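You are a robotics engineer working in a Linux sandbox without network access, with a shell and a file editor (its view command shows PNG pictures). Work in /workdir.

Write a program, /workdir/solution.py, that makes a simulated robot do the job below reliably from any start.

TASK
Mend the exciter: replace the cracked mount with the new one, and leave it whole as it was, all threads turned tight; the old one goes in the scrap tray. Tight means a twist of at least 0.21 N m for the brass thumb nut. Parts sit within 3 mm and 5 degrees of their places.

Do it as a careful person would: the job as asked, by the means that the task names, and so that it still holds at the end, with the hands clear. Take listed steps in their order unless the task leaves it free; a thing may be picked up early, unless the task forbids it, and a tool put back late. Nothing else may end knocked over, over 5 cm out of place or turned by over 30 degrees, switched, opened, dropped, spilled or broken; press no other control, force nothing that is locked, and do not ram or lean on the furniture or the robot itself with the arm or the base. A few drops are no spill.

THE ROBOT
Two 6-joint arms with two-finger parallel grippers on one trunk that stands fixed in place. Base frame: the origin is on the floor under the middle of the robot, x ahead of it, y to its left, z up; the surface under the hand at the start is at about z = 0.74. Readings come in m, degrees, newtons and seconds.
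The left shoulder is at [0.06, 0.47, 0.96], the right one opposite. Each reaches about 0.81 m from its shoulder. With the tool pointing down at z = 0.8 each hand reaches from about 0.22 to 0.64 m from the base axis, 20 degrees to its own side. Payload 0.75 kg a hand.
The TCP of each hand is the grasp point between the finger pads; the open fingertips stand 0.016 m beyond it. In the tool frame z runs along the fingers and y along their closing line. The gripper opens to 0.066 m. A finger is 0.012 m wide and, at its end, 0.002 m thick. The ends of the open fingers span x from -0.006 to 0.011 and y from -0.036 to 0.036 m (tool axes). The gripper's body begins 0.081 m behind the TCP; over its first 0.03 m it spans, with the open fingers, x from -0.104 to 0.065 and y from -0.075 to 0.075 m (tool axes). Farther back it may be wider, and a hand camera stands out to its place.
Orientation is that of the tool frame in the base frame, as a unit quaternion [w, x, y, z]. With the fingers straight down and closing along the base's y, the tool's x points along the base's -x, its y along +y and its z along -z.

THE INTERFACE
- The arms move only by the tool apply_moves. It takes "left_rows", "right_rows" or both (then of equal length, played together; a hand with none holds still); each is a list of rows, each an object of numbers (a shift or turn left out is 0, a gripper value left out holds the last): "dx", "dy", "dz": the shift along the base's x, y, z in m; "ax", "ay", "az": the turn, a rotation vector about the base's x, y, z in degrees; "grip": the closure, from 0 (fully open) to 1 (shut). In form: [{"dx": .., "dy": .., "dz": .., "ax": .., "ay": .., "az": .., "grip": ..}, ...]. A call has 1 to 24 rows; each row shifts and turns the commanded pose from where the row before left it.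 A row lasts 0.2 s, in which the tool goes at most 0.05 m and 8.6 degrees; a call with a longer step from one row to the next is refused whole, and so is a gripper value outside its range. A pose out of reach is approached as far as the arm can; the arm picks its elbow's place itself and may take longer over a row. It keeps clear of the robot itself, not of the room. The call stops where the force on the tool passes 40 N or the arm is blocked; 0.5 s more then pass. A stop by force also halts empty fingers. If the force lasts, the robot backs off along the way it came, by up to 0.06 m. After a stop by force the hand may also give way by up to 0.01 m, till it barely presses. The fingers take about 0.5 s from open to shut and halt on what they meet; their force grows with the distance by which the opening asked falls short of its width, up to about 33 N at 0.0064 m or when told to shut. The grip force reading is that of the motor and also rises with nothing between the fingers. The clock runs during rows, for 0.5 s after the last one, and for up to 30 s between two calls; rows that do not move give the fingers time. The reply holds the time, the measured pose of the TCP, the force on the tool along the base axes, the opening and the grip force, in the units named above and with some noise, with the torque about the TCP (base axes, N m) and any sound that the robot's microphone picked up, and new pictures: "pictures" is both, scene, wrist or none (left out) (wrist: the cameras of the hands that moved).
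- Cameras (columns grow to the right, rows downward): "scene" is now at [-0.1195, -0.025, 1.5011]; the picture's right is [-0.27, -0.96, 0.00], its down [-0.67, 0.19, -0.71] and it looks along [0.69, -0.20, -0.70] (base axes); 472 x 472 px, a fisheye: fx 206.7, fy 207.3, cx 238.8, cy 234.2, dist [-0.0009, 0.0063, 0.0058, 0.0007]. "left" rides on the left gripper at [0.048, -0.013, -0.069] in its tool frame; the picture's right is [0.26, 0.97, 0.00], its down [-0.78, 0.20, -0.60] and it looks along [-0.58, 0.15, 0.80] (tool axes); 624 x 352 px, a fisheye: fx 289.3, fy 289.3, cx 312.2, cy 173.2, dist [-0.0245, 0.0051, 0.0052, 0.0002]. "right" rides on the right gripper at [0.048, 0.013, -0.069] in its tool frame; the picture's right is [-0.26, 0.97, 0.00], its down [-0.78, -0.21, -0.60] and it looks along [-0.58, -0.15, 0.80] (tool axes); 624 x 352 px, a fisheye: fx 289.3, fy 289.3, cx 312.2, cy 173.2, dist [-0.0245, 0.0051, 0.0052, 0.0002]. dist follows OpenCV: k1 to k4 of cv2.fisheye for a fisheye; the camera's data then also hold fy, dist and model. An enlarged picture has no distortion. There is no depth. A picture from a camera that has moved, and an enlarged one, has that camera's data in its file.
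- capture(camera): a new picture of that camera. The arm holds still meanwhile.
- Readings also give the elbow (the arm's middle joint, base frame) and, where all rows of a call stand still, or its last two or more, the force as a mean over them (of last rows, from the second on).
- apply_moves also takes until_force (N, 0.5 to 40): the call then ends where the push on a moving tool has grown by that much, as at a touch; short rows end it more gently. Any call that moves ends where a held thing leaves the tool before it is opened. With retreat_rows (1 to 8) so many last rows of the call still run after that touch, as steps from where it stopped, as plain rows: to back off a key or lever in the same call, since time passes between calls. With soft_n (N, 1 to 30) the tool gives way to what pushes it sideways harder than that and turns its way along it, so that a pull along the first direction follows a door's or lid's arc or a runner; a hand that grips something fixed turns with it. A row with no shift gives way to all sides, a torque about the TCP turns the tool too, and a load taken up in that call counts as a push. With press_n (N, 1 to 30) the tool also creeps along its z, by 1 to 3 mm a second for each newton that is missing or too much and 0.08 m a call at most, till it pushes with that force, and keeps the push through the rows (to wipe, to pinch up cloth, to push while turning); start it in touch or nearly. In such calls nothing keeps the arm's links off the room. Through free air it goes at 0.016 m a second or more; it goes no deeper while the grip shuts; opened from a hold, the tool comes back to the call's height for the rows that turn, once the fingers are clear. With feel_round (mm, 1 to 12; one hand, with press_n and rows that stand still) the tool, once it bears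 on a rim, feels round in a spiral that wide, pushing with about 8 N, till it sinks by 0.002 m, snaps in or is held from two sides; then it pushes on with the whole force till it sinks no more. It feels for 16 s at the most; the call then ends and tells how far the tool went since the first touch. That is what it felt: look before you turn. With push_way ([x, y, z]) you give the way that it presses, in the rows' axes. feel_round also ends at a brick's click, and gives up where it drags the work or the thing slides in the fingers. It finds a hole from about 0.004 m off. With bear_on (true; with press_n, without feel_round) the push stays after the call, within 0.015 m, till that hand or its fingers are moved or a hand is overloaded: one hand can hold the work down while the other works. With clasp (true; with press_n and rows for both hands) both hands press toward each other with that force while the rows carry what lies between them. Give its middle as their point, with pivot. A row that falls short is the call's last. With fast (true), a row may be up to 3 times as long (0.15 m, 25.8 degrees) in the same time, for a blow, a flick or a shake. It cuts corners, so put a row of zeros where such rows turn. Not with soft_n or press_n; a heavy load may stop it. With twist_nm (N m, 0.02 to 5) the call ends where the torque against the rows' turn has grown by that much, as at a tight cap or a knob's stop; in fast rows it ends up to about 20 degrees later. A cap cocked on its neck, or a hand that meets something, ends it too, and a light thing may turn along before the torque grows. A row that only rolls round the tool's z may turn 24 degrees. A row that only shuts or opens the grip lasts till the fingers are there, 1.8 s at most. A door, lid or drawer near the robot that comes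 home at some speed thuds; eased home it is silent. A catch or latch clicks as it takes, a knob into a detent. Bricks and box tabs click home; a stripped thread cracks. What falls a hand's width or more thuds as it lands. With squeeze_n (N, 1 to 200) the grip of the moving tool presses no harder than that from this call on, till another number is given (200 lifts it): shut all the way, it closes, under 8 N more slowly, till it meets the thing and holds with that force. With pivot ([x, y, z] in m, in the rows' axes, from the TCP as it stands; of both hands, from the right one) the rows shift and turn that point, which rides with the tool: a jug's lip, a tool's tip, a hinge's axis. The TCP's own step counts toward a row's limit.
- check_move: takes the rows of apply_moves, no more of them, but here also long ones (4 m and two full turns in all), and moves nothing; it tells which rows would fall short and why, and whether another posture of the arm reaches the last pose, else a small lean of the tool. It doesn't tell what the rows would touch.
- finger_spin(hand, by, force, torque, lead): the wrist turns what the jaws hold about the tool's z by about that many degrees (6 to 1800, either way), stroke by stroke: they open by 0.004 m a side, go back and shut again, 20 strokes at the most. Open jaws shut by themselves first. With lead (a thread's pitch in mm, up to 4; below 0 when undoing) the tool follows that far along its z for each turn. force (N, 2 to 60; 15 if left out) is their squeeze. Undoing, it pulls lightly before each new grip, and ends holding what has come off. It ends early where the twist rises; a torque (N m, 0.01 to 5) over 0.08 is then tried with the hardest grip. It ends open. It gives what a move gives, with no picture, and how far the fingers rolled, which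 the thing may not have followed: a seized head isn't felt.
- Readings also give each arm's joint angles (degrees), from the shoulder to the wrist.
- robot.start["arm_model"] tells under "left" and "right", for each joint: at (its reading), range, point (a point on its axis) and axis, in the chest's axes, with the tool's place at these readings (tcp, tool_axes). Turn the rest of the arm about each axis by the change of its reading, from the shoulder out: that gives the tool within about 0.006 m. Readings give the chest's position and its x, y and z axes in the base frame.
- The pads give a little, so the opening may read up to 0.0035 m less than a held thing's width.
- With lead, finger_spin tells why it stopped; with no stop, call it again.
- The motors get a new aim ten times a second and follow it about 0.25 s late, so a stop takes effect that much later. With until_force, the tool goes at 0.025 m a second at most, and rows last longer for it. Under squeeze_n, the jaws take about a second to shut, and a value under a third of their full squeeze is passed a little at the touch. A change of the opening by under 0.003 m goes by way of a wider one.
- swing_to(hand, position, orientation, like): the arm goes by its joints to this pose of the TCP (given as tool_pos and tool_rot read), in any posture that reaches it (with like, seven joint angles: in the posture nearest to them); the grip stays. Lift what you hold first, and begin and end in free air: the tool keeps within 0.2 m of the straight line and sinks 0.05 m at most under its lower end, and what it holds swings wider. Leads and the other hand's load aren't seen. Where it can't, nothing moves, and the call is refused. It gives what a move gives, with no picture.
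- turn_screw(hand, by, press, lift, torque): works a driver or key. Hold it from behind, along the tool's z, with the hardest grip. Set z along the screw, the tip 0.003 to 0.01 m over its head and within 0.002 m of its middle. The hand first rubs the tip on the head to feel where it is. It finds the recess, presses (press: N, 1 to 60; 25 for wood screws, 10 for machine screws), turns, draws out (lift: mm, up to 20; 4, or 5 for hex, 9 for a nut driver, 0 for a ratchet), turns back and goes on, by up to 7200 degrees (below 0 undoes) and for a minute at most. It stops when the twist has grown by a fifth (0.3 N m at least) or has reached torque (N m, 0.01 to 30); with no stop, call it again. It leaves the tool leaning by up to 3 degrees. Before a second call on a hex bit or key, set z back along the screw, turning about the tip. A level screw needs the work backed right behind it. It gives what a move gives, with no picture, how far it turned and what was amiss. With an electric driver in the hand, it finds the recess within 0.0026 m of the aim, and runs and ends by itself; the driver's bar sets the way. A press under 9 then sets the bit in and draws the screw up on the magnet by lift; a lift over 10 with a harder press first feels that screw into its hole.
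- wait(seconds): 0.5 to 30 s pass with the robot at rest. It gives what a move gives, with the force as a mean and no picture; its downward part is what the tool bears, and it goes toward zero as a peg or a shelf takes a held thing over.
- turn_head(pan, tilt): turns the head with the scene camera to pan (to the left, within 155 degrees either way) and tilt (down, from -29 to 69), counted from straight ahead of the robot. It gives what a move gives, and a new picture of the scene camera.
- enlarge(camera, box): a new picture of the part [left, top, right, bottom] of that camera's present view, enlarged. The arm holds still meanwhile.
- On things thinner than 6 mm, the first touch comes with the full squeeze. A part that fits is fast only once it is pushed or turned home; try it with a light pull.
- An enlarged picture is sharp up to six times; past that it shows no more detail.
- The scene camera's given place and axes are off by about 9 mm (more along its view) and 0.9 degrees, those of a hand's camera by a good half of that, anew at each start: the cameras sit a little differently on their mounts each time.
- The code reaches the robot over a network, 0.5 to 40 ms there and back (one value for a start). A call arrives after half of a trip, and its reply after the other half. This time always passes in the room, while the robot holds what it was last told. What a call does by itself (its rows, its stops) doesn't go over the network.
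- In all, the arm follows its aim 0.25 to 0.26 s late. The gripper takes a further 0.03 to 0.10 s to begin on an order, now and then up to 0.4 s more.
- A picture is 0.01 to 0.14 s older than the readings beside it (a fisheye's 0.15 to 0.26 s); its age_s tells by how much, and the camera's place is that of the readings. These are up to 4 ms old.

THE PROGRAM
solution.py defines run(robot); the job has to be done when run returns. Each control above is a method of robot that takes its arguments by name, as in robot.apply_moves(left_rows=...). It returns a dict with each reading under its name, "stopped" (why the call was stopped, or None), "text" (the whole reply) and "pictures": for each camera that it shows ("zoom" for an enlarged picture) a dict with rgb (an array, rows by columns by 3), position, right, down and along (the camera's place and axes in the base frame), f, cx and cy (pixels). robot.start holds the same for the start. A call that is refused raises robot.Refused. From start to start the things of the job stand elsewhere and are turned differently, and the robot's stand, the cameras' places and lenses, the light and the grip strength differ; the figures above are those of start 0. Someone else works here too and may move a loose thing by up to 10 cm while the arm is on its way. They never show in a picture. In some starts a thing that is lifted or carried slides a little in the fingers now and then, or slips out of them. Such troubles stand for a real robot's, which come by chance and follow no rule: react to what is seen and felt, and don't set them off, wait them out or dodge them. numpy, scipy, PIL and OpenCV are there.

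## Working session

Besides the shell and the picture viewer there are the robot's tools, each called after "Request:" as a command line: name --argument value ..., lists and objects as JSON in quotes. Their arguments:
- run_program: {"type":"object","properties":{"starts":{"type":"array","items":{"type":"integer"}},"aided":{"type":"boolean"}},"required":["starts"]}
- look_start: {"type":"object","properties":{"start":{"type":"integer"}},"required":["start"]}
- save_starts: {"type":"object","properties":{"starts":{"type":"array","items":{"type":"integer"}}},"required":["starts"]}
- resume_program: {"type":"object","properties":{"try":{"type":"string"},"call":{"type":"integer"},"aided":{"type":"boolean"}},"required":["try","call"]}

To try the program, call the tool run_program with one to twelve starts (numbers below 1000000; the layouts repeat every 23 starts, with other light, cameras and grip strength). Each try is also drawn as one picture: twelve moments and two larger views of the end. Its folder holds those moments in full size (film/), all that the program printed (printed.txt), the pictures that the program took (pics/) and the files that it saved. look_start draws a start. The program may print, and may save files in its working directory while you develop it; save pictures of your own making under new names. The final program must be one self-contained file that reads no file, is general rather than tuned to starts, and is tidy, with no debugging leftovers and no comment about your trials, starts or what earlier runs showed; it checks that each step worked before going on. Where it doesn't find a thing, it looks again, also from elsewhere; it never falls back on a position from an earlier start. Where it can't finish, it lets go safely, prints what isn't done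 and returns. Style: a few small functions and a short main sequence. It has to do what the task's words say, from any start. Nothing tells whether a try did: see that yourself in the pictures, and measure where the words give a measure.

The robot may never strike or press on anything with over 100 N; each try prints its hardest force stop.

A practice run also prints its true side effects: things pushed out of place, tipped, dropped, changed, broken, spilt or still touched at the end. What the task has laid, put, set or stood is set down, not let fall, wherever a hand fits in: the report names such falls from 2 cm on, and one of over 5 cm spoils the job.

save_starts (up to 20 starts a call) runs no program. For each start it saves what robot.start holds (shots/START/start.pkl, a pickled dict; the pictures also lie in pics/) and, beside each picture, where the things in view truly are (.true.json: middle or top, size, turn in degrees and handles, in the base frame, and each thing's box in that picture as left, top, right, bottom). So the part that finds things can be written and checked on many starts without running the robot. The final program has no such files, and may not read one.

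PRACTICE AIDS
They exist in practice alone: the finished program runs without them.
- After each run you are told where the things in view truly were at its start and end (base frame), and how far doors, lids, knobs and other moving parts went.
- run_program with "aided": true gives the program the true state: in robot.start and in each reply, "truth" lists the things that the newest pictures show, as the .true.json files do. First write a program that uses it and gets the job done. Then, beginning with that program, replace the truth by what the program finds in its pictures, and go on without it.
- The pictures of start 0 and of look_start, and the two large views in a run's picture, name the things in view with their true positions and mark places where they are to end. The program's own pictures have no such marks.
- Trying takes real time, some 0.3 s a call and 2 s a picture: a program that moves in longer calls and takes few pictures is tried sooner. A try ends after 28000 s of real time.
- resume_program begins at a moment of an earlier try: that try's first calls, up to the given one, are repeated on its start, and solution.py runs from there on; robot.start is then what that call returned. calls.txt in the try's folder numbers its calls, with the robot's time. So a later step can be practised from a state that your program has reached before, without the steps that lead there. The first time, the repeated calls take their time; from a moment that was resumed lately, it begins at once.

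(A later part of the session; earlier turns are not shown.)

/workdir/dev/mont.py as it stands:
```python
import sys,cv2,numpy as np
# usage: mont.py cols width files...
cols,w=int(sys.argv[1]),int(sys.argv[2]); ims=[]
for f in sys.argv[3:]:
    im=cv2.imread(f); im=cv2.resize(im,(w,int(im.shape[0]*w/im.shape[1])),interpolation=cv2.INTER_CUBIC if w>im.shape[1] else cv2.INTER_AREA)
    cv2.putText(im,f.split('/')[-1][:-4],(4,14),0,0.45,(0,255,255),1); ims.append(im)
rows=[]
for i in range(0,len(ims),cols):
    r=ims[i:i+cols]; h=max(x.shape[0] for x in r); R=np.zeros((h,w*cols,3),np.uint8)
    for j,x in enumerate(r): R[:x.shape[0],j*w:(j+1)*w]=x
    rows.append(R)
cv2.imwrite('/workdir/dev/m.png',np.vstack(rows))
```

Request:
run_program --starts '[20,21,22,231,233,235,237,239,241,243,245,247]' --aided false

```text
start 20: the program ran to its end; ended at 1450 s after 791 calls; force stops 0; side effects: none; picture: runs/046_start20/film.png
truly, at the start (base frame, m): exciter bed middle [0.497, 0.011, 0.791], turned -89.0 degrees; motor platform middle [0.497, 0.011, 0.817], turned -89.0 degrees; mount middle [0.458, 0.28, 0.764], turned -72.0 degrees; top bush middle [0.496, 0.089, 0.805], turned -89.0 degrees; mount middle [0.497, -0.067, 0.778], turned -89.0 degrees; top bush middle [0.497, -0.067, 0.805], turned -89.0 degrees; brass thumb nut middle [0.496, 0.089, 0.82], turned -89.0 degrees; brass thumb nut middle [0.497, -0.067, 0.82], turned -89.0 degrees; cracked mount middle [0.496, 0.089, 0.778], turned -89.0 degrees; scrap tray top [0.474, -0.234, 0.756], turned -89.0 degrees; scrap tray middle [0.474, -0.234, 0.767], turned -89.0 degrees; exciter repair board middle [0.532, 0.012, 0.746], turned -89.0 degrees
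truly, at the end (base frame, m): exciter bed middle [0.504, 0.011, 0.791], turned -89.0 degrees; motor platform middle [0.505, 0.01, 0.817], turned -89.0 degrees; top bush middle [0.503, 0.089, 0.805], turned -89.0 degrees; mount middle [0.506, -0.067, 0.778], turned -89.0 degrees; brass thumb nut middle [0.503, 0.089, 0.82], turned 143.0 degrees; cracked mount middle [0.479, -0.233, 0.768], turned -161.0 degrees; scrap tray top [0.478, -0.233, 0.756], turned -89.0 degrees; scrap tray middle [0.478, -0.233, 0.767], turned -89.0 degrees
Could not put on the new mount: the new mount is not where it was.
The left nut is tight: 0.34 N m.
The right nut is tight: 0.33 N m.
The exciter is mended and the cracked mount is in the tray.

start 21: the program ran to its end; ended at 1525 s after 816 calls; force stops 0; side effects: none; picture: runs/046_start21/film.png
truly, at the start (base frame, m): exciter bed middle [0.492, 0.029, 0.791], turned -92.0 degrees; motor platform middle [0.492, 0.029, 0.817], turned -92.0 degrees; mount middle [0.439, 0.322, 0.764], turned -75.0 degrees; top bush middle [0.496, 0.107, 0.805], turned -92.0 degrees; mount middle [0.489, -0.049, 0.778], turned -92.0 degrees; top bush middle [0.489, -0.049, 0.805], turned -92.0 degrees; brass thumb nut middle [0.496, 0.107, 0.82], turned -92.0 degrees; brass thumb nut middle [0.489, -0.049, 0.82], turned -92.0 degrees; cracked mount middle [0.496, 0.107, 0.778], turned -92.0 degrees; scrap tray top [0.457, -0.215, 0.756], turned -92.0 degrees; scrap tray middle [0.457, -0.215, 0.767], turned -92.0 degrees; exciter repair board middle [0.527, 0.027, 0.746], turned -92.0 degrees
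truly, at the end (base frame, m): exciter bed middle [0.5, 0.03, 0.791], turned -92.0 degrees; motor platform middle [0.5, 0.029, 0.817], turned -92.0 degrees; mount middle [0.503, 0.108, 0.778], turned -92.0 degrees; top bush middle [0.503, 0.108, 0.805], turned -95.0 degrees; mount middle [0.497, -0.048, 0.778], turned -92.0 degrees; top bush middle [0.497, -0.048, 0.805], turned -89.0 degrees; brass thumb nut middle [0.502, 0.108, 0.82], turned 171.0 degrees; brass thumb nut middle [0.497, -0.048, 0.82], turned 135.0 degrees; cracked mount middle [0.459, -0.211, 0.768], turned -149.0 degrees; scrap tray top [0.461, -0.212, 0.756], turned -92.0 degrees; scrap tray middle [0.461, -0.212, 0.767], turned -92.0 degrees
The left nut is tight: 0.45 N m.
Could not put on the right bush: the right bush is not where it was.
The right nut is tight: 0.42 N m.
The exciter is mended and the cracked mount is in the tray.

start 22: the program ran to its end; ended at 1689 s after 906 calls; force stops 0; side effects: none; picture: runs/046_start22/film.png
truly, at the start (base frame, m): exciter bed middle [0.545, 0.162, 0.791], turned -92.0 degrees; motor platform middle [0.545, 0.162, 0.817], turned -92.0 degrees; mount middle [0.431, 0.402, 0.752], turned 75.0 degrees; mount middle [0.542, 0.084, 0.778], turned -92.0 degrees; top bush middle [0.542, 0.084, 0.805], turned -92.0 degrees; brass thumb nut middle [0.542, 0.084, 0.82], turned -92.0 degrees; cracked mount middle [0.547, 0.24, 0.778], turned -92.0 degrees; scrap tray top [0.511, -0.082, 0.756], turned -92.0 degrees; scrap tray middle [0.511, -0.082, 0.767], turned -92.0 degrees; exciter repair board middle [0.58, 0.161, 0.746], turned -92.0 degrees
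truly, at the end (base frame, m): exciter bed middle [0.559, 0.153, 0.791], turned -89.0 degrees; motor platform middle [0.559, 0.153, 0.817], turned -89.0 degrees; top bush middle [0.557, 0.231, 0.805], turned -94.0 degrees; mount middle [0.561, 0.075, 0.778], turned -88.0 degrees; top bush middle [0.562, 0.075, 0.805], turned -139.0 degrees; brass thumb nut middle [0.557, 0.231, 0.82], turned -127.0 degrees; brass thumb nut middle [0.561, 0.075, 0.82], turned 140.0 degrees; cracked mount middle [0.514, -0.08, 0.768], turned 179.0 degrees; scrap tray top [0.513, -0.081, 0.756], turned -92.0 degrees; exciter repair board middle [0.58, 0.16, 0.746], turned -92.0 degrees
Could not take off the right nut: the left hand was stopped in row 9 (left hand): the held thing left the tool; the commanded pose is now the measured one.
Could not take off the right nut: the left hand was stopped in row 9 (left hand): the held thing left the tool; the commanded pose is now the measured one.
Could not take off the right nut: the right nut does not come up.
Could not take off the right nut: the left hand was stopped in row 3 (left hand): the held thing left the tool; the commanded pose is now the measured one.
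The left nut is tight: 0.36 N m.
The right nut is tight: 0.43 N m.
The exciter is mended and the cracked mount is in the tray.

start 231: the program ran to its end; ended at 1713 s after 927 calls; force stops 0; side effects: none; picture: runs/046_start231/film.png
truly, at the start (base frame, m): exciter bed middle [0.494, 0.021, 0.791], turned -92.0 degrees; motor platform middle [0.494, 0.021, 0.817], turned -92.0 degrees; mount middle [0.393, 0.286, 0.761], turned -104.0 degrees; top bush middle [0.496, 0.099, 0.805], turned -92.0 degrees; mount middle [0.492, -0.057, 0.778], turned -92.0 degrees; top bush middle [0.492, -0.057, 0.805], turned -92.0 degrees; brass thumb nut middle [0.496, 0.099, 0.82], turned -92.0 degrees; brass thumb nut middle [0.492, -0.057, 0.82], turned -92.0 degrees; cracked mount middle [0.496, 0.099, 0.778], turned -92.0 degrees; scrap tray top [0.462, -0.223, 0.756], turned -92.0 degrees; exciter repair board middle [0.529, 0.02, 0.746], turned -92.0 degrees; scrap tray middle [0.462, -0.223, 0.767], turned -92.0 degrees
truly, at the end (base frame, m): exciter bed middle [0.505, 0.02, 0.791], turned -93.0 degrees; motor platform middle [0.505, 0.02, 0.817], turned -93.0 degrees; mount middle [0.509, 0.098, 0.778], turned -149.0 degrees; top bush middle [0.509, 0.098, 0.805], turned -94.0 degrees; mount middle [0.5, -0.057, 0.778], turned -93.0 degrees; top bush middle [0.501, -0.057, 0.805], turned -90.0 degrees; brass thumb nut middle [0.509, 0.098, 0.82], turned 144.0 degrees; brass thumb nut middle [0.5, -0.057, 0.82], turned 135.0 degrees; cracked mount middle [0.465, -0.219, 0.768], turned -179.0 degrees; scrap tray top [0.465, -0.222, 0.756], turned -91.0 degrees; scrap tray middle [0.465, -0.222, 0.767], turned -91.0 degrees
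The left nut is tight: 0.40 N m.
Could not put on the right bush: the right bush is not where it was.
Could not put on the right bush: the right bush is not to be seen.
The right nut is tight: 0.37 N m.
The exciter is mended and the cracked mount is in the tray.

start 233: the program ran to its end; ended at 1402 s after 745 calls; force stops 0; side effects: none; picture: runs/046_start233/film.png
truly, at the start (base frame, m): exciter bed middle [0.495, 0.015, 0.791], turned -90.0 degrees; motor platform middle [0.495, 0.015, 0.817], turned -90.0 degrees; mount middle [0.398, 0.285, 0.764], turned -51.0 degrees; top bush middle [0.495, 0.093, 0.805], turned -90.0 degrees; mount middle [0.495, -0.063, 0.778], turned -90.0 degrees; top bush middle [0.495, -0.063, 0.805], turned -90.0 degrees; brass thumb nut middle [0.495, 0.093, 0.82], turned -90.0 degrees; brass thumb nut middle [0.495, -0.063, 0.82], turned -90.0 degrees; cracked mount middle [0.495, 0.093, 0.778], turned -90.0 degrees; scrap tray top [0.47, -0.23, 0.756], turned -90.0 degrees; scrap tray middle [0.47, -0.23, 0.767], turned -90.0 degrees; exciter repair board middle [0.53, 0.015, 0.746], turned -90.0 degrees
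truly, at the end (base frame, m): exciter bed middle [0.5, 0.017, 0.791], turned -90.0 degrees; motor platform middle [0.501, 0.016, 0.817], turned -90.0 degrees; top bush middle [0.5, 0.095, 0.805], turned -91.0 degrees; mount middle [0.5, -0.061, 0.778], turned -90.0 degrees; brass thumb nut middle [0.5, 0.095, 0.82], turned -95.0 degrees; cracked mount middle [0.474, -0.23, 0.768], turned -116.0 degrees; scrap tray top [0.473, -0.229, 0.756], turned -90.0 degrees; scrap tray middle [0.473, -0.229, 0.767], turned -90.0 degrees
The left nut is tight: 0.33 N m.
The right nut is tight: 0.40 N m.
The exciter is mended and the cracked mount is in the tray.

start 235: the program ran to its end; ended at 1524 s after 825 calls; force stops 0; side effects: none; picture: runs/046_start235/film.png
truly, at the start (base frame, m): exciter bed middle [0.49, 0.025, 0.791], turned -91.0 degrees; motor platform middle [0.49, 0.025, 0.817], turned -91.0 degrees; mount middle [0.423, 0.294, 0.764], turned 13.0 degrees; top bush middle [0.492, 0.103, 0.805], turned -91.0 degrees; mount middle [0.489, -0.053, 0.778], turned -91.0 degrees; top bush middle [0.489, -0.053, 0.805], turned -91.0 degrees; brass thumb nut middle [0.492, 0.103, 0.82], turned -91.0 degrees; brass thumb nut middle [0.489, -0.053, 0.82], turned -91.0 degrees; cracked mount middle [0.492, 0.103, 0.778], turned -91.0 degrees; scrap tray top [0.46, -0.219, 0.756], turned -91.0 degrees; scrap tray middle [0.46, -0.219, 0.767], turned -91.0 degrees; exciter repair board middle [0.525, 0.024, 0.746], turned -91.0 degrees
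truly, at the end (base frame, m): exciter bed middle [0.495, 0.024, 0.791], turned -92.0 degrees; motor platform middle [0.496, 0.023, 0.817], turned -93.0 degrees; mount middle [0.499, 0.102, 0.778], turned 15.0 degrees; top bush middle [0.499, 0.101, 0.805], turned -107.0 degrees; mount middle [0.492, -0.054, 0.778], turned -92.0 degrees; top bush middle [0.493, -0.053, 0.805], turned -90.0 degrees; brass thumb nut middle [0.499, 0.102, 0.82], turned -171.0 degrees; cracked mount middle [0.463, -0.219, 0.768], turned -122.0 degrees; scrap tray top [0.462, -0.22, 0.756], turned -92.0 degrees; scrap tray middle [0.462, -0.22, 0.767], turned -92.0 degrees
Could not take off the right nut: the right nut is not where it was.
The left nut is tight: 0.34 N m.
The right nut is tight: 0.33 N m.
The exciter is mended and the cracked mount is in the tray.

start 237: the program ran to its end; ended at 1837 s after 1050 calls; force stops 0; side effects: none; picture: runs/046_start237/film.png
truly, at the start (base frame, m): exciter bed middle [0.493, -0.077, 0.791], turned -90.0 degrees; motor platform middle [0.493, -0.077, 0.817], turned -90.0 degrees; mount middle [0.461, 0.203, 0.764], turned 117.0 degrees; top bush middle [0.494, 0.001, 0.805], turned -90.0 degrees; mount middle [0.493, -0.155, 0.778], turned -90.0 degrees; top bush middle [0.493, -0.155, 0.805], turned -90.0 degrees; brass thumb nut middle [0.494, 0.001, 0.82], turned -90.0 degrees; brass thumb nut middle [0.493, -0.155, 0.82], turned -90.0 degrees; cracked mount middle [0.494, 0.001, 0.778], turned -90.0 degrees; scrap tray top [0.466, -0.321, 0.756], turned -90.0 degrees; exciter repair board middle [0.528, -0.077, 0.746], turned -90.0 degrees; scrap tray middle [0.466, -0.321, 0.767], turned -90.0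 degrees
truly, at the end (base frame, m): exciter bed middle [0.495, -0.074, 0.791], turned -90.0 degrees; motor platform middle [0.495, -0.074, 0.817], turned -90.0 degrees; mount middle [0.496, 0.003, 0.778], turned 72.0 degrees; top bush middle [0.496, 0.003, 0.805], turned -69.0 degrees; mount middle [0.495, -0.152, 0.778], turned -90.0 degrees; top bush middle [0.495, -0.152, 0.805], turned -88.0 degrees; brass thumb nut middle [0.495, 0.004, 0.82], turned 165.0 degrees; brass thumb nut middle [0.495, -0.152, 0.82], turned -153.0 degrees; cracked mount middle [0.469, -0.318, 0.768], turned -162.0 degrees; scrap tray top [0.468, -0.321, 0.756], turned -90.0 degrees; scrap tray middle [0.468, -0.321, 0.767], turned -90.0 degrees
Could not screw on the left nut: the left nut does not go on.
The left nut is tight: 0.36 N m.
The right nut is tight: 0.41 N m.
The exciter is mended and the cracked mount is in the tray.

start 239: the program ran to its end; ended at 1653 s after 854 calls; force stops 0; side effects: none; picture: runs/046_start239/film.png
truly, at the start (base frame, m): exciter bed middle [0.499, -0.079, 0.791], turned -92.0 degrees; motor platform middle [0.499, -0.079, 0.817], turned -92.0 degrees; mount middle [0.447, 0.178, 0.764], turned 0.0 degrees; mount middle [0.497, -0.157, 0.778], turned -92.0 degrees; cracked mount middle [0.501, -0.001, 0.778], turned -92.0 degrees; scrap tray top [0.467, -0.324, 0.756], turned -92.0 degrees; scrap tray middle [0.467, -0.324, 0.767], turned -92.0 degrees; exciter repair board middle [0.534, -0.08, 0.746], turned -92.0 degrees
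truly, at the end (base frame, m): exciter bed middle [0.502, -0.078, 0.791], turned -92.0 degrees; motor platform middle [0.502, -0.077, 0.817], turned -92.0 degrees; mount middle [0.505, 0.0, 0.778], turned 20.0 degrees; top bush middle [0.504, 0.001, 0.805], turned -122.0 degrees; mount middle [0.499, -0.156, 0.778], turned -92.0 degrees; top bush middle [0.5, -0.155, 0.805], turned -91.0 degrees; brass thumb nut middle [0.504, 0.0, 0.82], turned 177.0 degrees; brass thumb nut middle [0.499, -0.156, 0.82], turned -141.0 degrees; cracked mount middle [0.474, -0.321, 0.768], turned -148.0 degrees; scrap tray top [0.471, -0.322, 0.756], turned -91.0 degrees; scrap tray middle [0.471, -0.322, 0.767], turned -91.0 degrees
The left nut is tight: 0.39 N m.
Could not screw on the right nut: the right nut is not where it was.
The right nut is tight: 0.34 N m.
The exciter is mended and the cracked mount is in the tray.

start 241: the program ran to its end; ended at 1436 s after 766 calls; force stops 0; side effects: none; picture: runs/046_start241/film.png
truly, at the start (base frame, m): exciter bed middle [0.495, 0.015, 0.791], turned -90.0 degrees; motor platform middle [0.495, 0.015, 0.817], turned -90.0 degrees; mount middle [0.436, 0.271, 0.764], turned 131.0 degrees; top bush middle [0.495, 0.093, 0.805], turned -90.0 degrees; mount middle [0.495, -0.063, 0.778], turned -90.0 degrees; top bush middle [0.495, -0.063, 0.805], turned -90.0 degrees; brass thumb nut middle [0.495, 0.093, 0.82], turned -90.0 degrees; brass thumb nut middle [0.495, -0.063, 0.82], turned -90.0 degrees; cracked mount middle [0.495, 0.093, 0.778], turned -90.0 degrees; scrap tray top [0.47, -0.23, 0.756], turned -90.0 degrees; scrap tray middle [0.47, -0.23, 0.767], turned -90.0 degrees; exciter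 repair board middle [0.53, 0.015, 0.746], turned -90.0 degrees
truly, at the end (base frame, m): exciter bed middle [0.5, 0.016, 0.791], turned -91.0 degrees; motor platform middle [0.501, 0.015, 0.817], turned -91.0 degrees; mount middle [0.501, 0.093, 0.778], turned 117.0 degrees; top bush middle [0.501, 0.093, 0.805], turned -90.0 degrees; mount middle [0.499, -0.062, 0.778], turned -91.0 degrees; top bush middle [0.499, -0.063, 0.805], turned -92.0 degrees; brass thumb nut middle [0.501, 0.094, 0.82], turned 145.0 degrees; brass thumb nut middle [0.499, -0.062, 0.82], turned 175.0 degrees; cracked mount middle [0.474, -0.228, 0.768], turned -116.0 degrees; scrap tray top [0.472, -0.229, 0.756], turned -90.0 degrees; scrap tray middle [0.472, -0.229, 0.767], turned -90.0 degrees
The left nut is tight: 0.34 N m.
Could not screw on the right nut: the right nut is not where it was.
The right nut is tight: 0.39 N m.
The exciter is mended and the cracked mount is in the tray.

start 243: the program ran to its end; ended at 1464 s after 791 calls; force stops 0; side effects: none; picture: runs/046_start243/film.png
truly, at the start (base frame, m): exciter bed middle [0.495, 0.015, 0.791], turned -90.0 degrees; motor platform middle [0.495, 0.015, 0.817], turned -90.0 degrees; mount middle [0.379, 0.13, 0.758], turned -179.0 degrees; top bush middle [0.495, 0.093, 0.805], turned -90.0 degrees; mount middle [0.495, -0.063, 0.778], turned -90.0 degrees; top bush middle [0.495, -0.063, 0.805], turned -90.0 degrees; brass thumb nut middle [0.495, -0.063, 0.82], turned -90.0 degrees; cracked mount middle [0.495, 0.093, 0.778], turned -90.0 degrees; scrap tray top [0.47, -0.23, 0.756], turned -90.0 degrees; scrap tray middle [0.47, -0.23, 0.767], turned -90.0 degrees; exciter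 repair board middle [0.53, 0.015, 0.746], turned -90.0 degrees
truly, at the end (base frame, m): exciter bed middle [0.504, 0.014, 0.791], turned -90.0 degrees; motor platform middle [0.505, 0.014, 0.817], turned -90.0 degrees; mount middle [0.504, 0.092, 0.778], turned 125.0 degrees; top bush middle [0.504, 0.092, 0.805], turned -90.0 degrees; mount middle [0.505, -0.064, 0.778], turned -89.0 degrees; brass thumb nut middle [0.504, 0.092, 0.82], turned 145.0 degrees; cracked mount middle [0.474, -0.228, 0.768], turned -116.0 degrees; scrap tray top [0.472, -0.23, 0.756], turned -90.0 degrees; scrap tray middle [0.472, -0.23, 0.767], turned -90.0 degrees
The left nut is tight: 0.36 N m.
The right nut is tight: 0.38 N m.
The exciter is mended and the cracked mount is in the tray.

start 245: the program ran to its end; ended at 1446 s after 772 calls; force stops 0; side effects: none; picture: runs/046_start245/film.png
truly, at the start (base frame, m): exciter bed middle [0.494, -0.011, 0.791], turned -89.0 degrees; motor platform middle [0.494, -0.011, 0.817], turned -89.0 degrees; mount middle [0.441, 0.282, 0.764], turned 23.0 degrees; top bush middle [0.492, 0.067, 0.805], turned -89.0 degrees; mount middle [0.496, -0.089, 0.778], turned -89.0 degrees; top bush middle [0.496, -0.089, 0.805], turned -89.0 degrees; brass thumb nut middle [0.492, 0.067, 0.82], turned -89.0 degrees; brass thumb nut middle [0.496, -0.089, 0.82], turned -89.0 degrees; cracked mount middle [0.492, 0.067, 0.778], turned -89.0 degrees; scrap tray top [0.474, -0.256, 0.756], turned -89.0 degrees; scrap tray middle [0.474, -0.256, 0.767], turned -89.0 degrees; exciter repair board middle [0.529, -0.01, 0.746], turned -89.0 degrees
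truly, at the end (base frame, m): exciter bed middle [0.499, -0.01, 0.791], turned -88.0 degrees; motor platform middle [0.5, -0.011, 0.817], turned -88.0 degrees; top bush middle [0.496, 0.068, 0.805], turned -94.0 degrees; mount middle [0.502, -0.088, 0.778], turned -88.0 degrees; brass thumb nut middle [0.496, 0.068, 0.82], turned 139.0 degrees; cracked mount middle [0.478, -0.253, 0.768], turned -116.0 degrees; scrap tray top [0.479, -0.255, 0.756], turned -89.0 degrees; scrap tray middle [0.479, -0.255, 0.767], turned -89.0 degrees
The left nut is tight: 0.38 N m.
The right nut is tight: 0.37 N m.
The exciter is mended and the cracked mount is in the tray.

start 247: the program ran to its end; ended at 1427 s after 783 calls; force stops 0; side effects: none; picture: runs/046_start247/film.png
truly, at the start (base frame, m): exciter bed middle [0.495, 0.023, 0.791], turned -89.0 degrees; motor platform middle [0.495, 0.023, 0.817], turned -89.0 degrees; mount middle [0.448, 0.288, 0.764], turned 84.0 degrees; top bush middle [0.493, 0.101, 0.805], turned -89.0 degrees; mount middle [0.497, -0.055, 0.778], turned -89.0 degrees; top bush middle [0.497, -0.055, 0.805], turned -89.0 degrees; brass thumb nut middle [0.493, 0.101, 0.82], turned -89.0 degrees; brass thumb nut middle [0.497, -0.055, 0.82], turned -89.0 degrees; cracked mount middle [0.493, 0.101, 0.778], turned -89.0 degrees; scrap tray top [0.476, -0.223, 0.756], turned -89.0 degrees; scrap tray middle [0.476, -0.223, 0.767], turned -89.0 degrees; exciter repair board middle [0.53, 0.024, 0.746], turned -89.0 degrees
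truly, at the end (base frame, m): exciter bed middle [0.503, 0.023, 0.791], turned -88.0 degrees; motor platform middle [0.504, 0.023, 0.817], turned -88.0 degrees; top bush middle [0.501, 0.101, 0.805], turned -88.0 degrees; mount middle [0.507, -0.055, 0.778], turned -88.0 degrees; brass thumb nut middle [0.5, 0.101, 0.82], turned -159.0 degrees; cracked mount middle [0.475, -0.222, 0.768], turned -145.0 degrees; scrap tray top [0.478, -0.221, 0.756], turned -89.0 degrees; scrap tray middle [0.478, -0.221, 0.767], turned -89.0 degrees
The left nut is tight: 0.46 N m.
The right nut is tight: 0.33 N m.
The exciter is mended and the cracked mount is in the tray.
```

View /workdir/runs/046_start20/film.png

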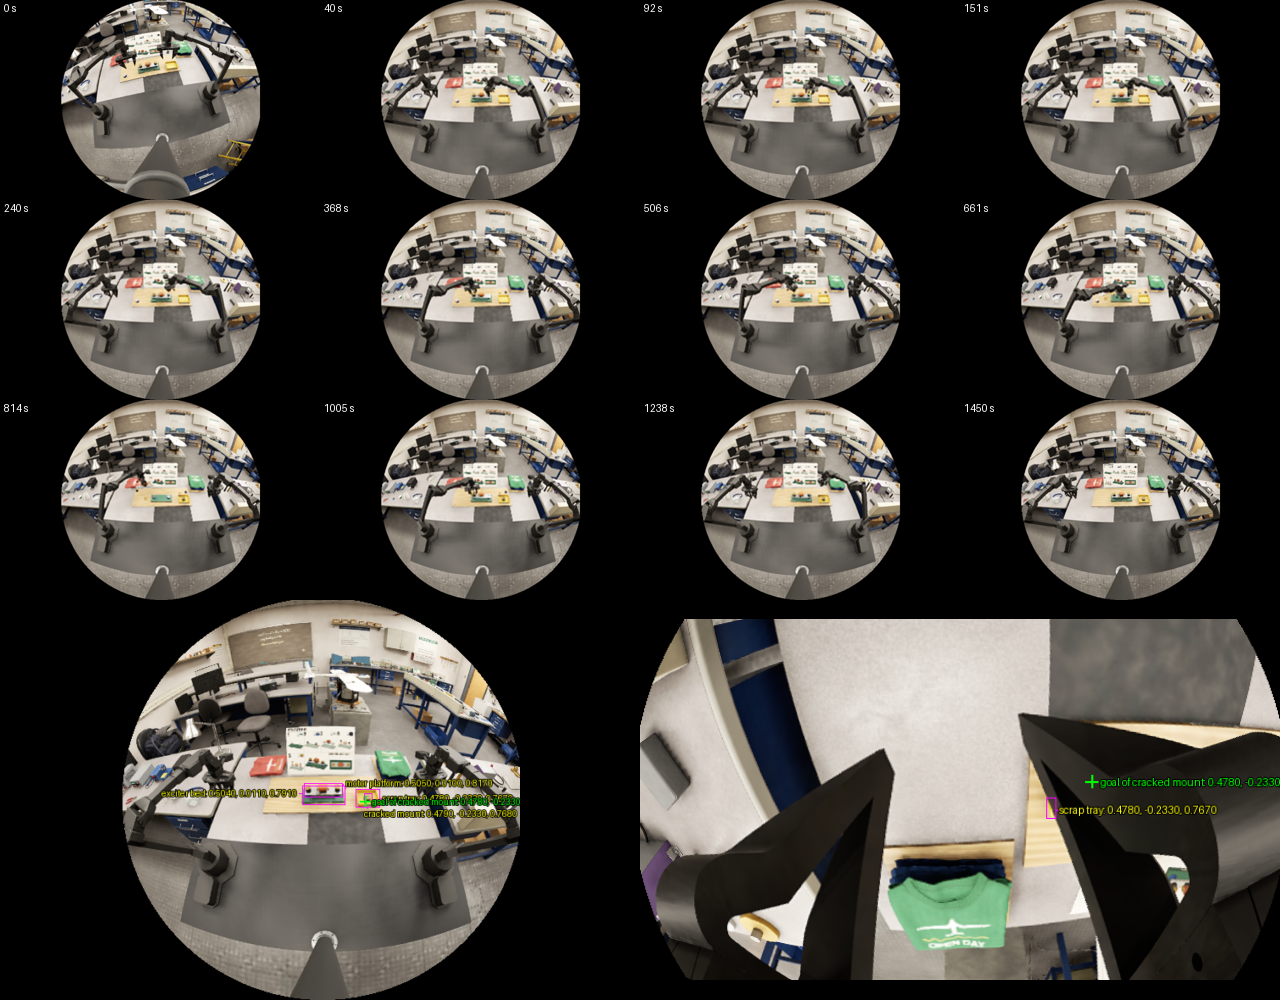

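```bash
cd /workdir/runs; ls 046_start20 046_start20/film; ls 046_start20/pics | tail -5; tail -5 046_start20/calls.txt; cp ../solution.py ../dev/final046.py
```

```text
046_start20:
calls.txt
film
film.png
pics
printed.txt
solution.py

046_start20/film:
00_0s.png
01_40s.png
02_92s.png
03_151s.png
04_240s.png
05_368s.png
06_506s.png
07_661s.png
08_814s.png
09_1005s.png
10_1238s.png
11_1450s.png
827_right.png
843_right.json
843_right.png
853_right.json
853_right.png
787 1439.9 s apply_moves
788 1442.1 s apply_moves
789 1442.8 s apply_moves
790 1446.0 s apply_moves
791 1450.1 s apply_moves
```

```bash
cd /workdir/runs; python ../dev/mont.py 3 624 $(for s in 20 21 22 231 233 235 237 239 241 243 245 247; do ls 046_start$s/pics/*.png | sort -V | tail -1; done); ls -la ../dev/m.png
```

```text
-rw-r--r-- 1 agent agent 3716296 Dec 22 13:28 ../dev/m.png
```

View /workdir/dev/m.png

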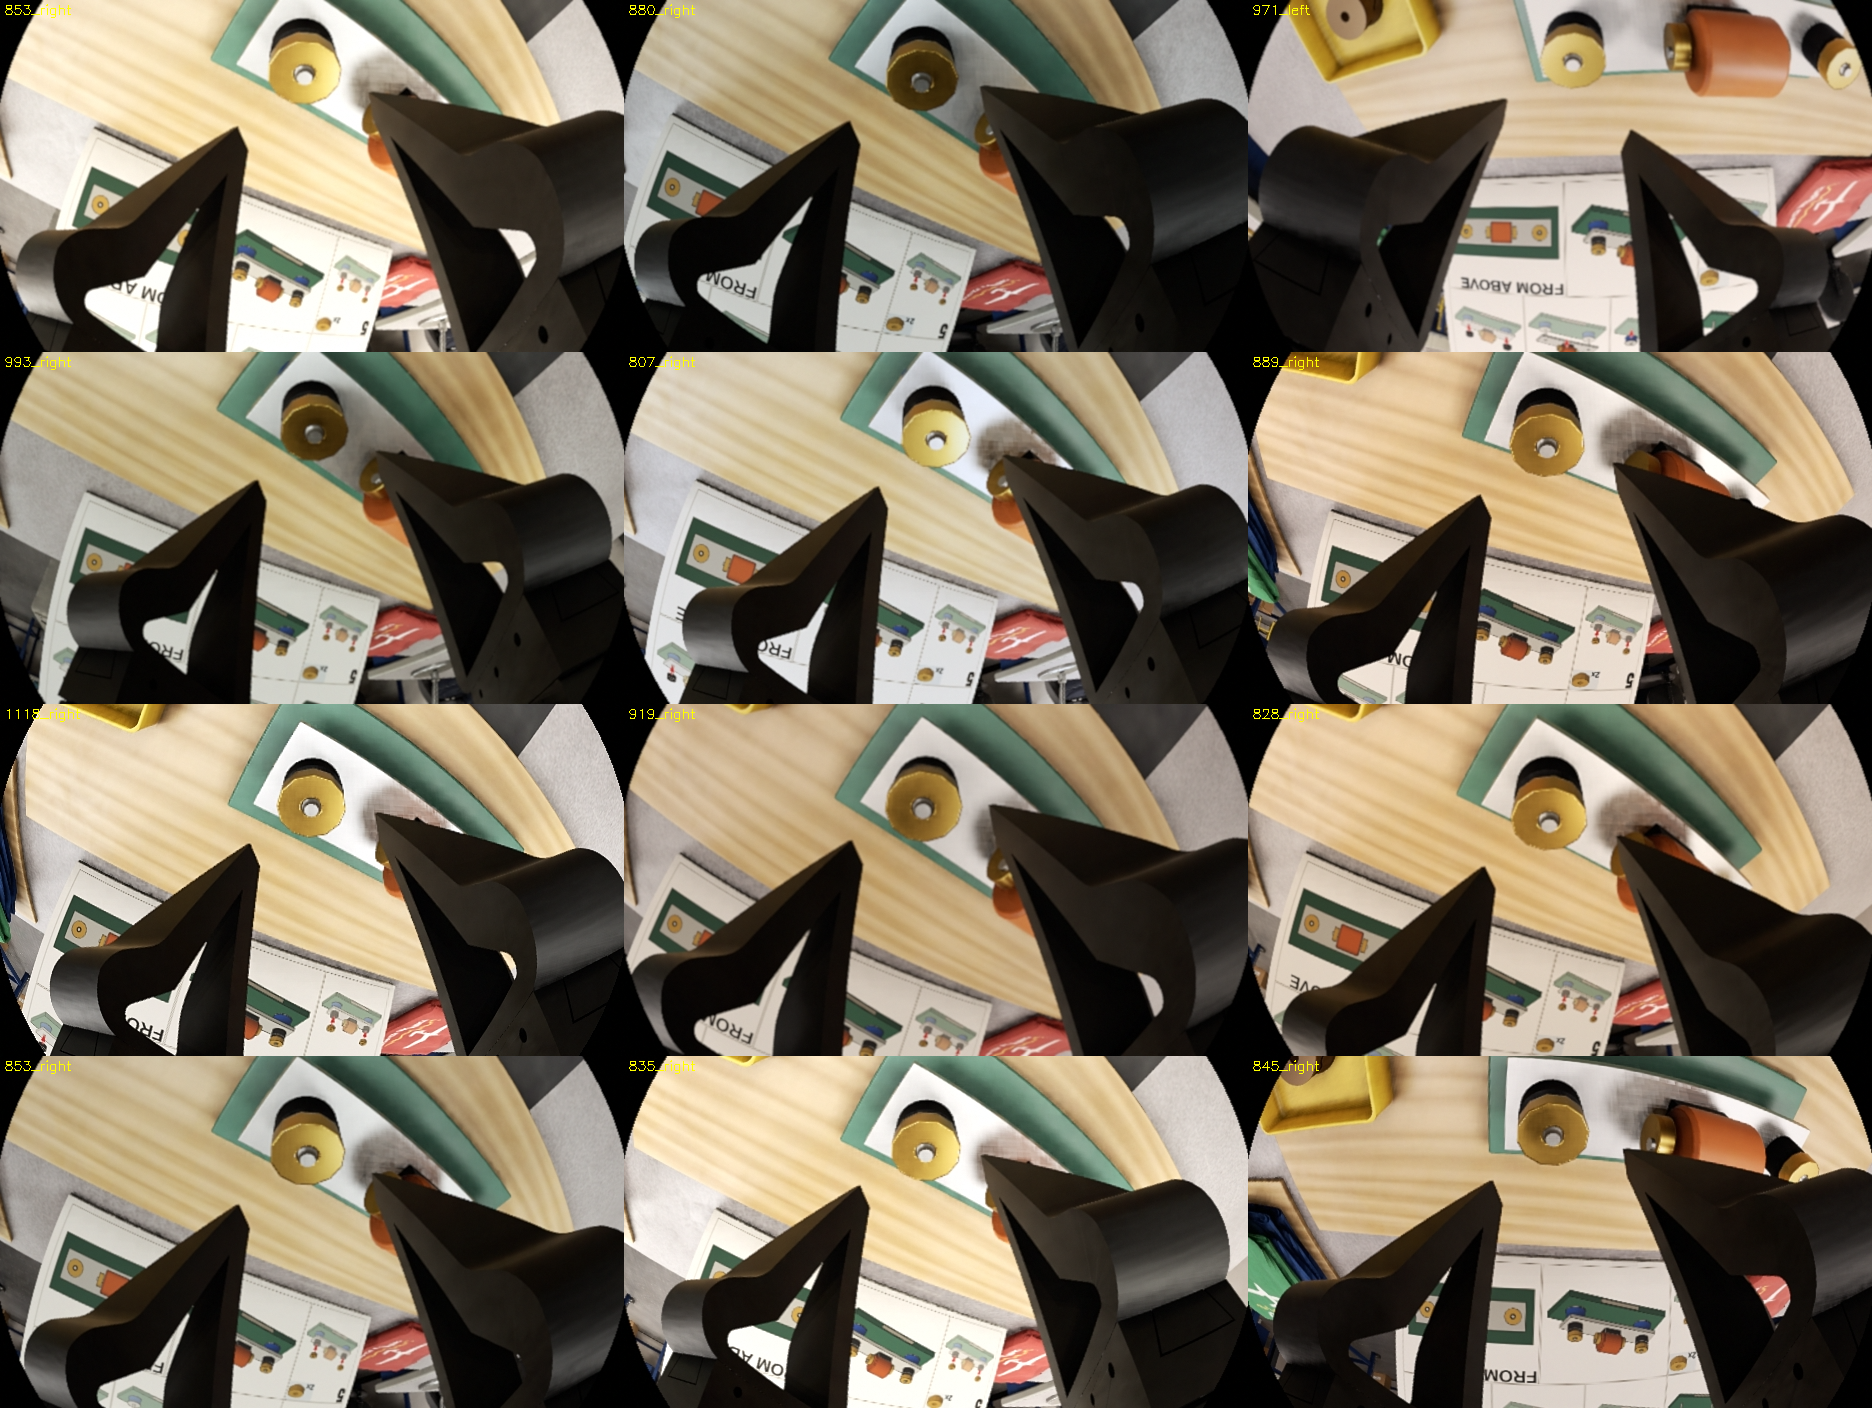

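```bash
cd /workdir/runs; ls 046_start231/pics/*.png | xargs -n1 basename | sort -V | tr '\n' ' ' | fold -w 200 | tail -8; echo; ls 046_start22/pics/*.png | xargs -n1 basename | sort -V | head -60 | tr '\n' ' '; echo;  ls 046_start237/pics/*.png | xargs -n1 basename | sort -V | tr '\n' ' ' | fold -w 200 | tail -8
```

```text
png 404_right.png 409_right.png 414_right.png 416_right.png 421_right.png 428_left.png 430_left.png 437_left.png 441_left.png 446_left.png 452_left.png 454_left.png 459_left.png 464_left.png 466_left.
png 477_left.png 482_left.png 484_left.png 490_left.png 494_left.png 498_left.png 504_left.png 506_left.png 511_left.png 515_left.png 518_left.png 525_left.png 528_left.png 531_left.png 535_left.png 5
40_left.png 542_left.png 547_left.png 552_left.png 554_left.png 560_left.png 563_left.png 567_left.png 573_left.png 575_left.png 582_left.png 587_left.png 589_left.png 594_left.png 597_left.png 601_le
ft.png 605_left.png 607_left.png 628_left.png 640_left.png 654_left.png 669_left.png 686_left.png 697_left.png 704_right.png 707_right.png 713_right.png 717_right.png 719_right.png 728_right.png 731_r
ight.png 737_zoom.png 738_zoom.png 739_zoom.png 740_zoom.png 741_zoom.png 742_zoom.png 746_right.png 749_right.png 752_right.png 755_right.png 758_right.png 761_right.png 764_right.png 767_right.png 7
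70_right.png 773_right.png 779_left.png 782_left.png 785_left.png 790_right.png 793_right.png 798_left.png 801_left.png 804_left.png 807_zoom.png 808_zoom.png 809_zoom.png 815_right.png 817_right.png 
823_right.png 827_right.png 829_right.png 840_right.png 845_right.png 847_right.png 851_right.png 854_right.png 858_right.png 865_right.png 867_right.png 873_right.png 877_right.png 879_right.png 884_
right.png 887_right.png 891_right.png 895_right.png 897_right.png 914_right.png 928_right.png 941_right.png 955_right.png 972_right.png 983_right.png 993_right.png 
000_left.png 000_right.png 000_scene.png 006_scene.png 007_zoom.png 008_zoom.png 009_zoom.png 011_zoom.png 012_left.png 016_left.png 022_left.png 024_left.png 046_left.png 065_left.png 080_left.png 096_left.png 111_left.png 125_left.png 131_left.png 133_left.png 144_zoom.png 148_left.png 151_left.png 173_left.png 178_left.png 181_left.png 191_zoom.png 192_zoom.png 193_zoom.png 198_left.png 200_left.png 222_left.png 227_left.png 230_left.png 235_left.png 244_zoom.png 245_zoom.png 246_zoom.png 251_left.png 253_left.png 271_left.png 276_left.png 279_left.png 284_left.png 288_left.png 294_left.png 300_left.png 302_left.png 307_left.png 312_left.png 317_left.png 322_left.png 325_left.png 341_left.png 355_left.png 368_left.png 383_left.png 396_left.png 408_left.png 414_left.png 
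44_right.png 449_right.png 456_left.png 458_left.png 464_left.png 468_left.png 470_left.png 481_left.png 484_left.png 488_left.png 496_right.png 498_right.png 505_right.png 509_right.png 512_right.png
 518_right.png 522_right.png 527_right.png 530_right.png 534_right.png 541_left.png 543_left.png 550_left.png 554_left.png 556_left.png 561_left.png 564_left.png 568_left.png 574_left.png 576_left.png
 582_left.png 586_left.png 588_left.png 600_left.png 605_left.png 607_left.png 621_left.png 627_left.png 629_left.png 639_left.png 644_left.png 646_left.png 658_left.png 663_left.png 665_left.png 676_
left.png 681_left.png 683_left.png 694_left.png 699_left.png 701_left.png 718_left.png 723_left.png 725_left.png 738_left.png 749_left.png 757_left.png 760_left.png 766_left.png 770_left.png 772_left.
png 784_left.png 789_left.png 791_left.png 801_left.png 806_left.png 809_left.png 817_left.png 820_left.png 824_left.png 828_left.png 830_left.png 849_left.png 867_left.png 888_left.png 906_left.png 9
23_left.png 940_left.png 952_left.png 966_left.png 973_right.png 975_right.png 980_right.png 984_right.png 986_right.png 989_right.png 992_right.png 996_right.png 1002_right.png 1004_right.png 1010_ri
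ght.png 1014_right.png 1016_right.png 1022_right.png 1025_right.png 1029_right.png 1033_right.png 1035_right.png 1050_right.png 1063_right.png 1080_right.png 1093_right.png 1108_right.png 1118_right.p
ng 
```

```bash
cd /workdir/runs/046_start231/pics; python ../../../dev/mont.py 3 620 713_right.png 717_right.png 719_right.png 728_right.png 731_right.png 737_zoom.png 746_right.png 749_right.png 809_zoom.png 815_right.png 817_right.png 823_right.png; ls ../../../dev/m.png
```

```text
../../../dev/m.png
```

View /workdir/dev/m.png

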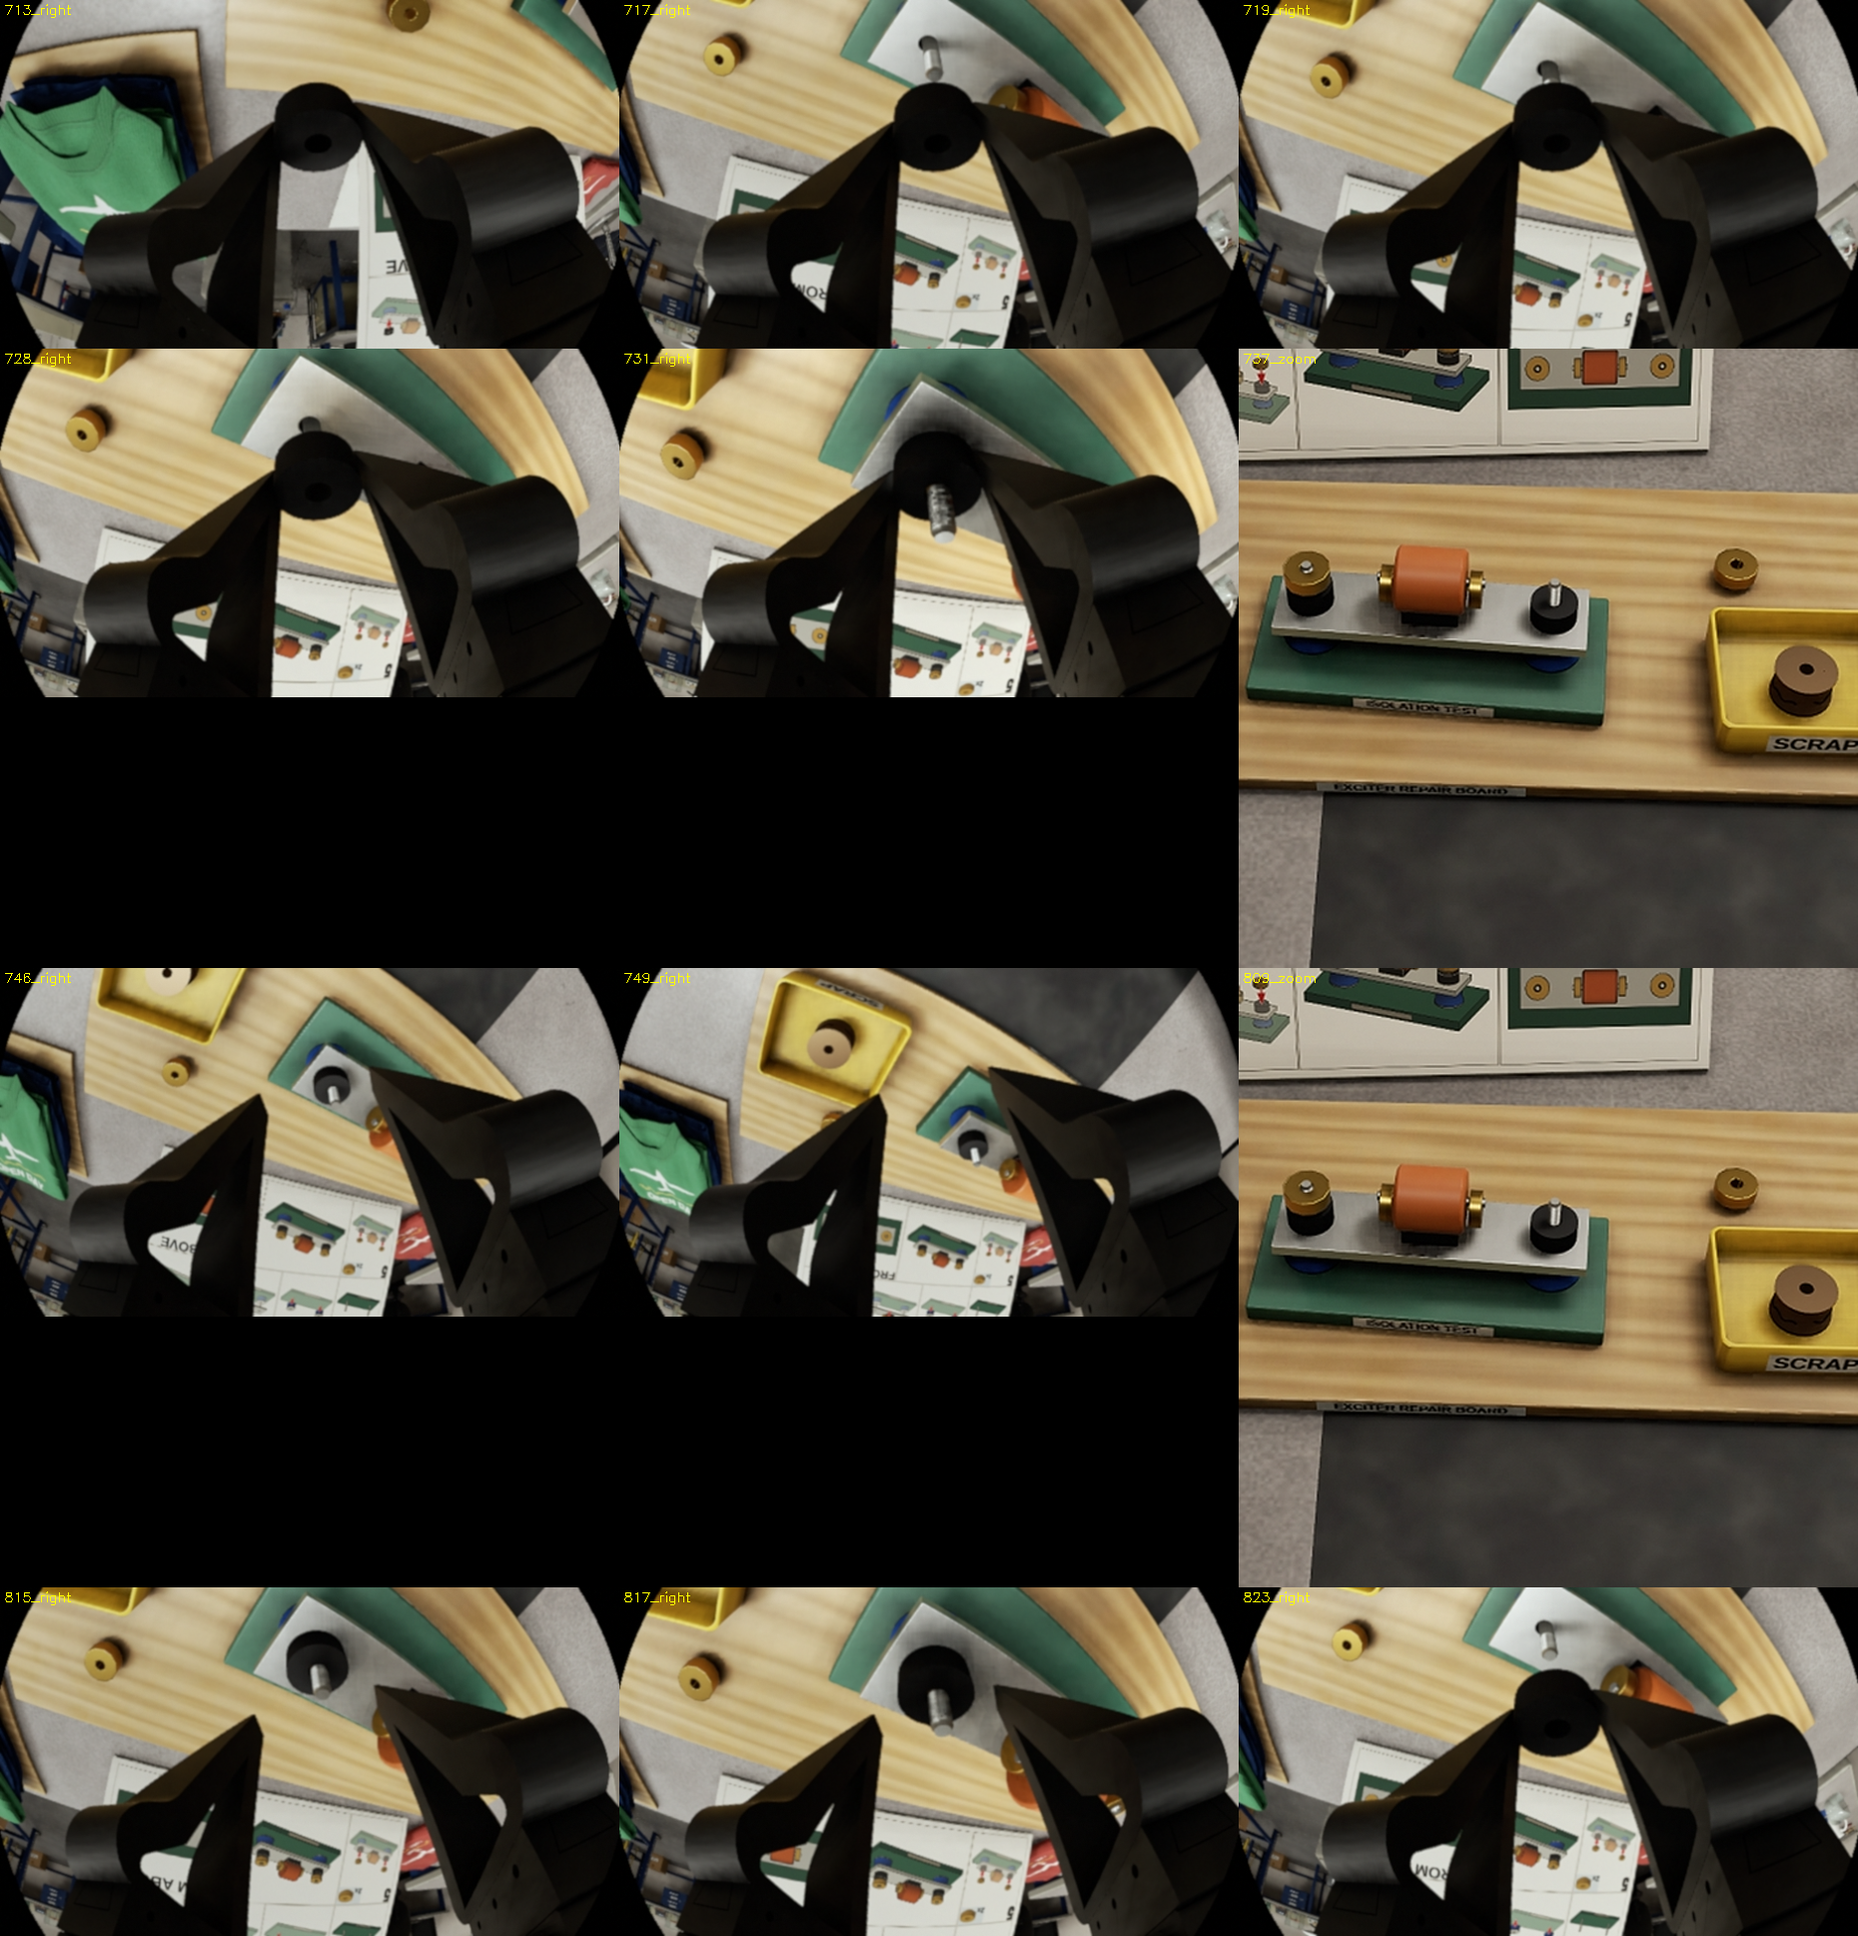

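```bash
cd /workdir/runs/046_start22/pics; python ../../../dev/mont.py 4 470 024_left.png 111_left.png 125_left.png 133_left.png 151_left.png 173_left.png 181_left.png 200_left.png 222_left.png 230_left.png 235_left.png 253_left.png 271_left.png 279_left.png 284_left.png 288_left.png; cp ../../../dev/m.png ../../../dev/m22.png; cd ../../046_start237/pics;  python ../../../dev/mont.py 4 470 576_left.png 582_left.png 586_left.png 588_left.png 600_left.png 607_left.png 621_left.png 639_left.png 658_left.png 676_left.png 718_left.png 738_left.png 772_left.png 784_left.png 801_left.png 817_left.png
```

```text
(no output)
```

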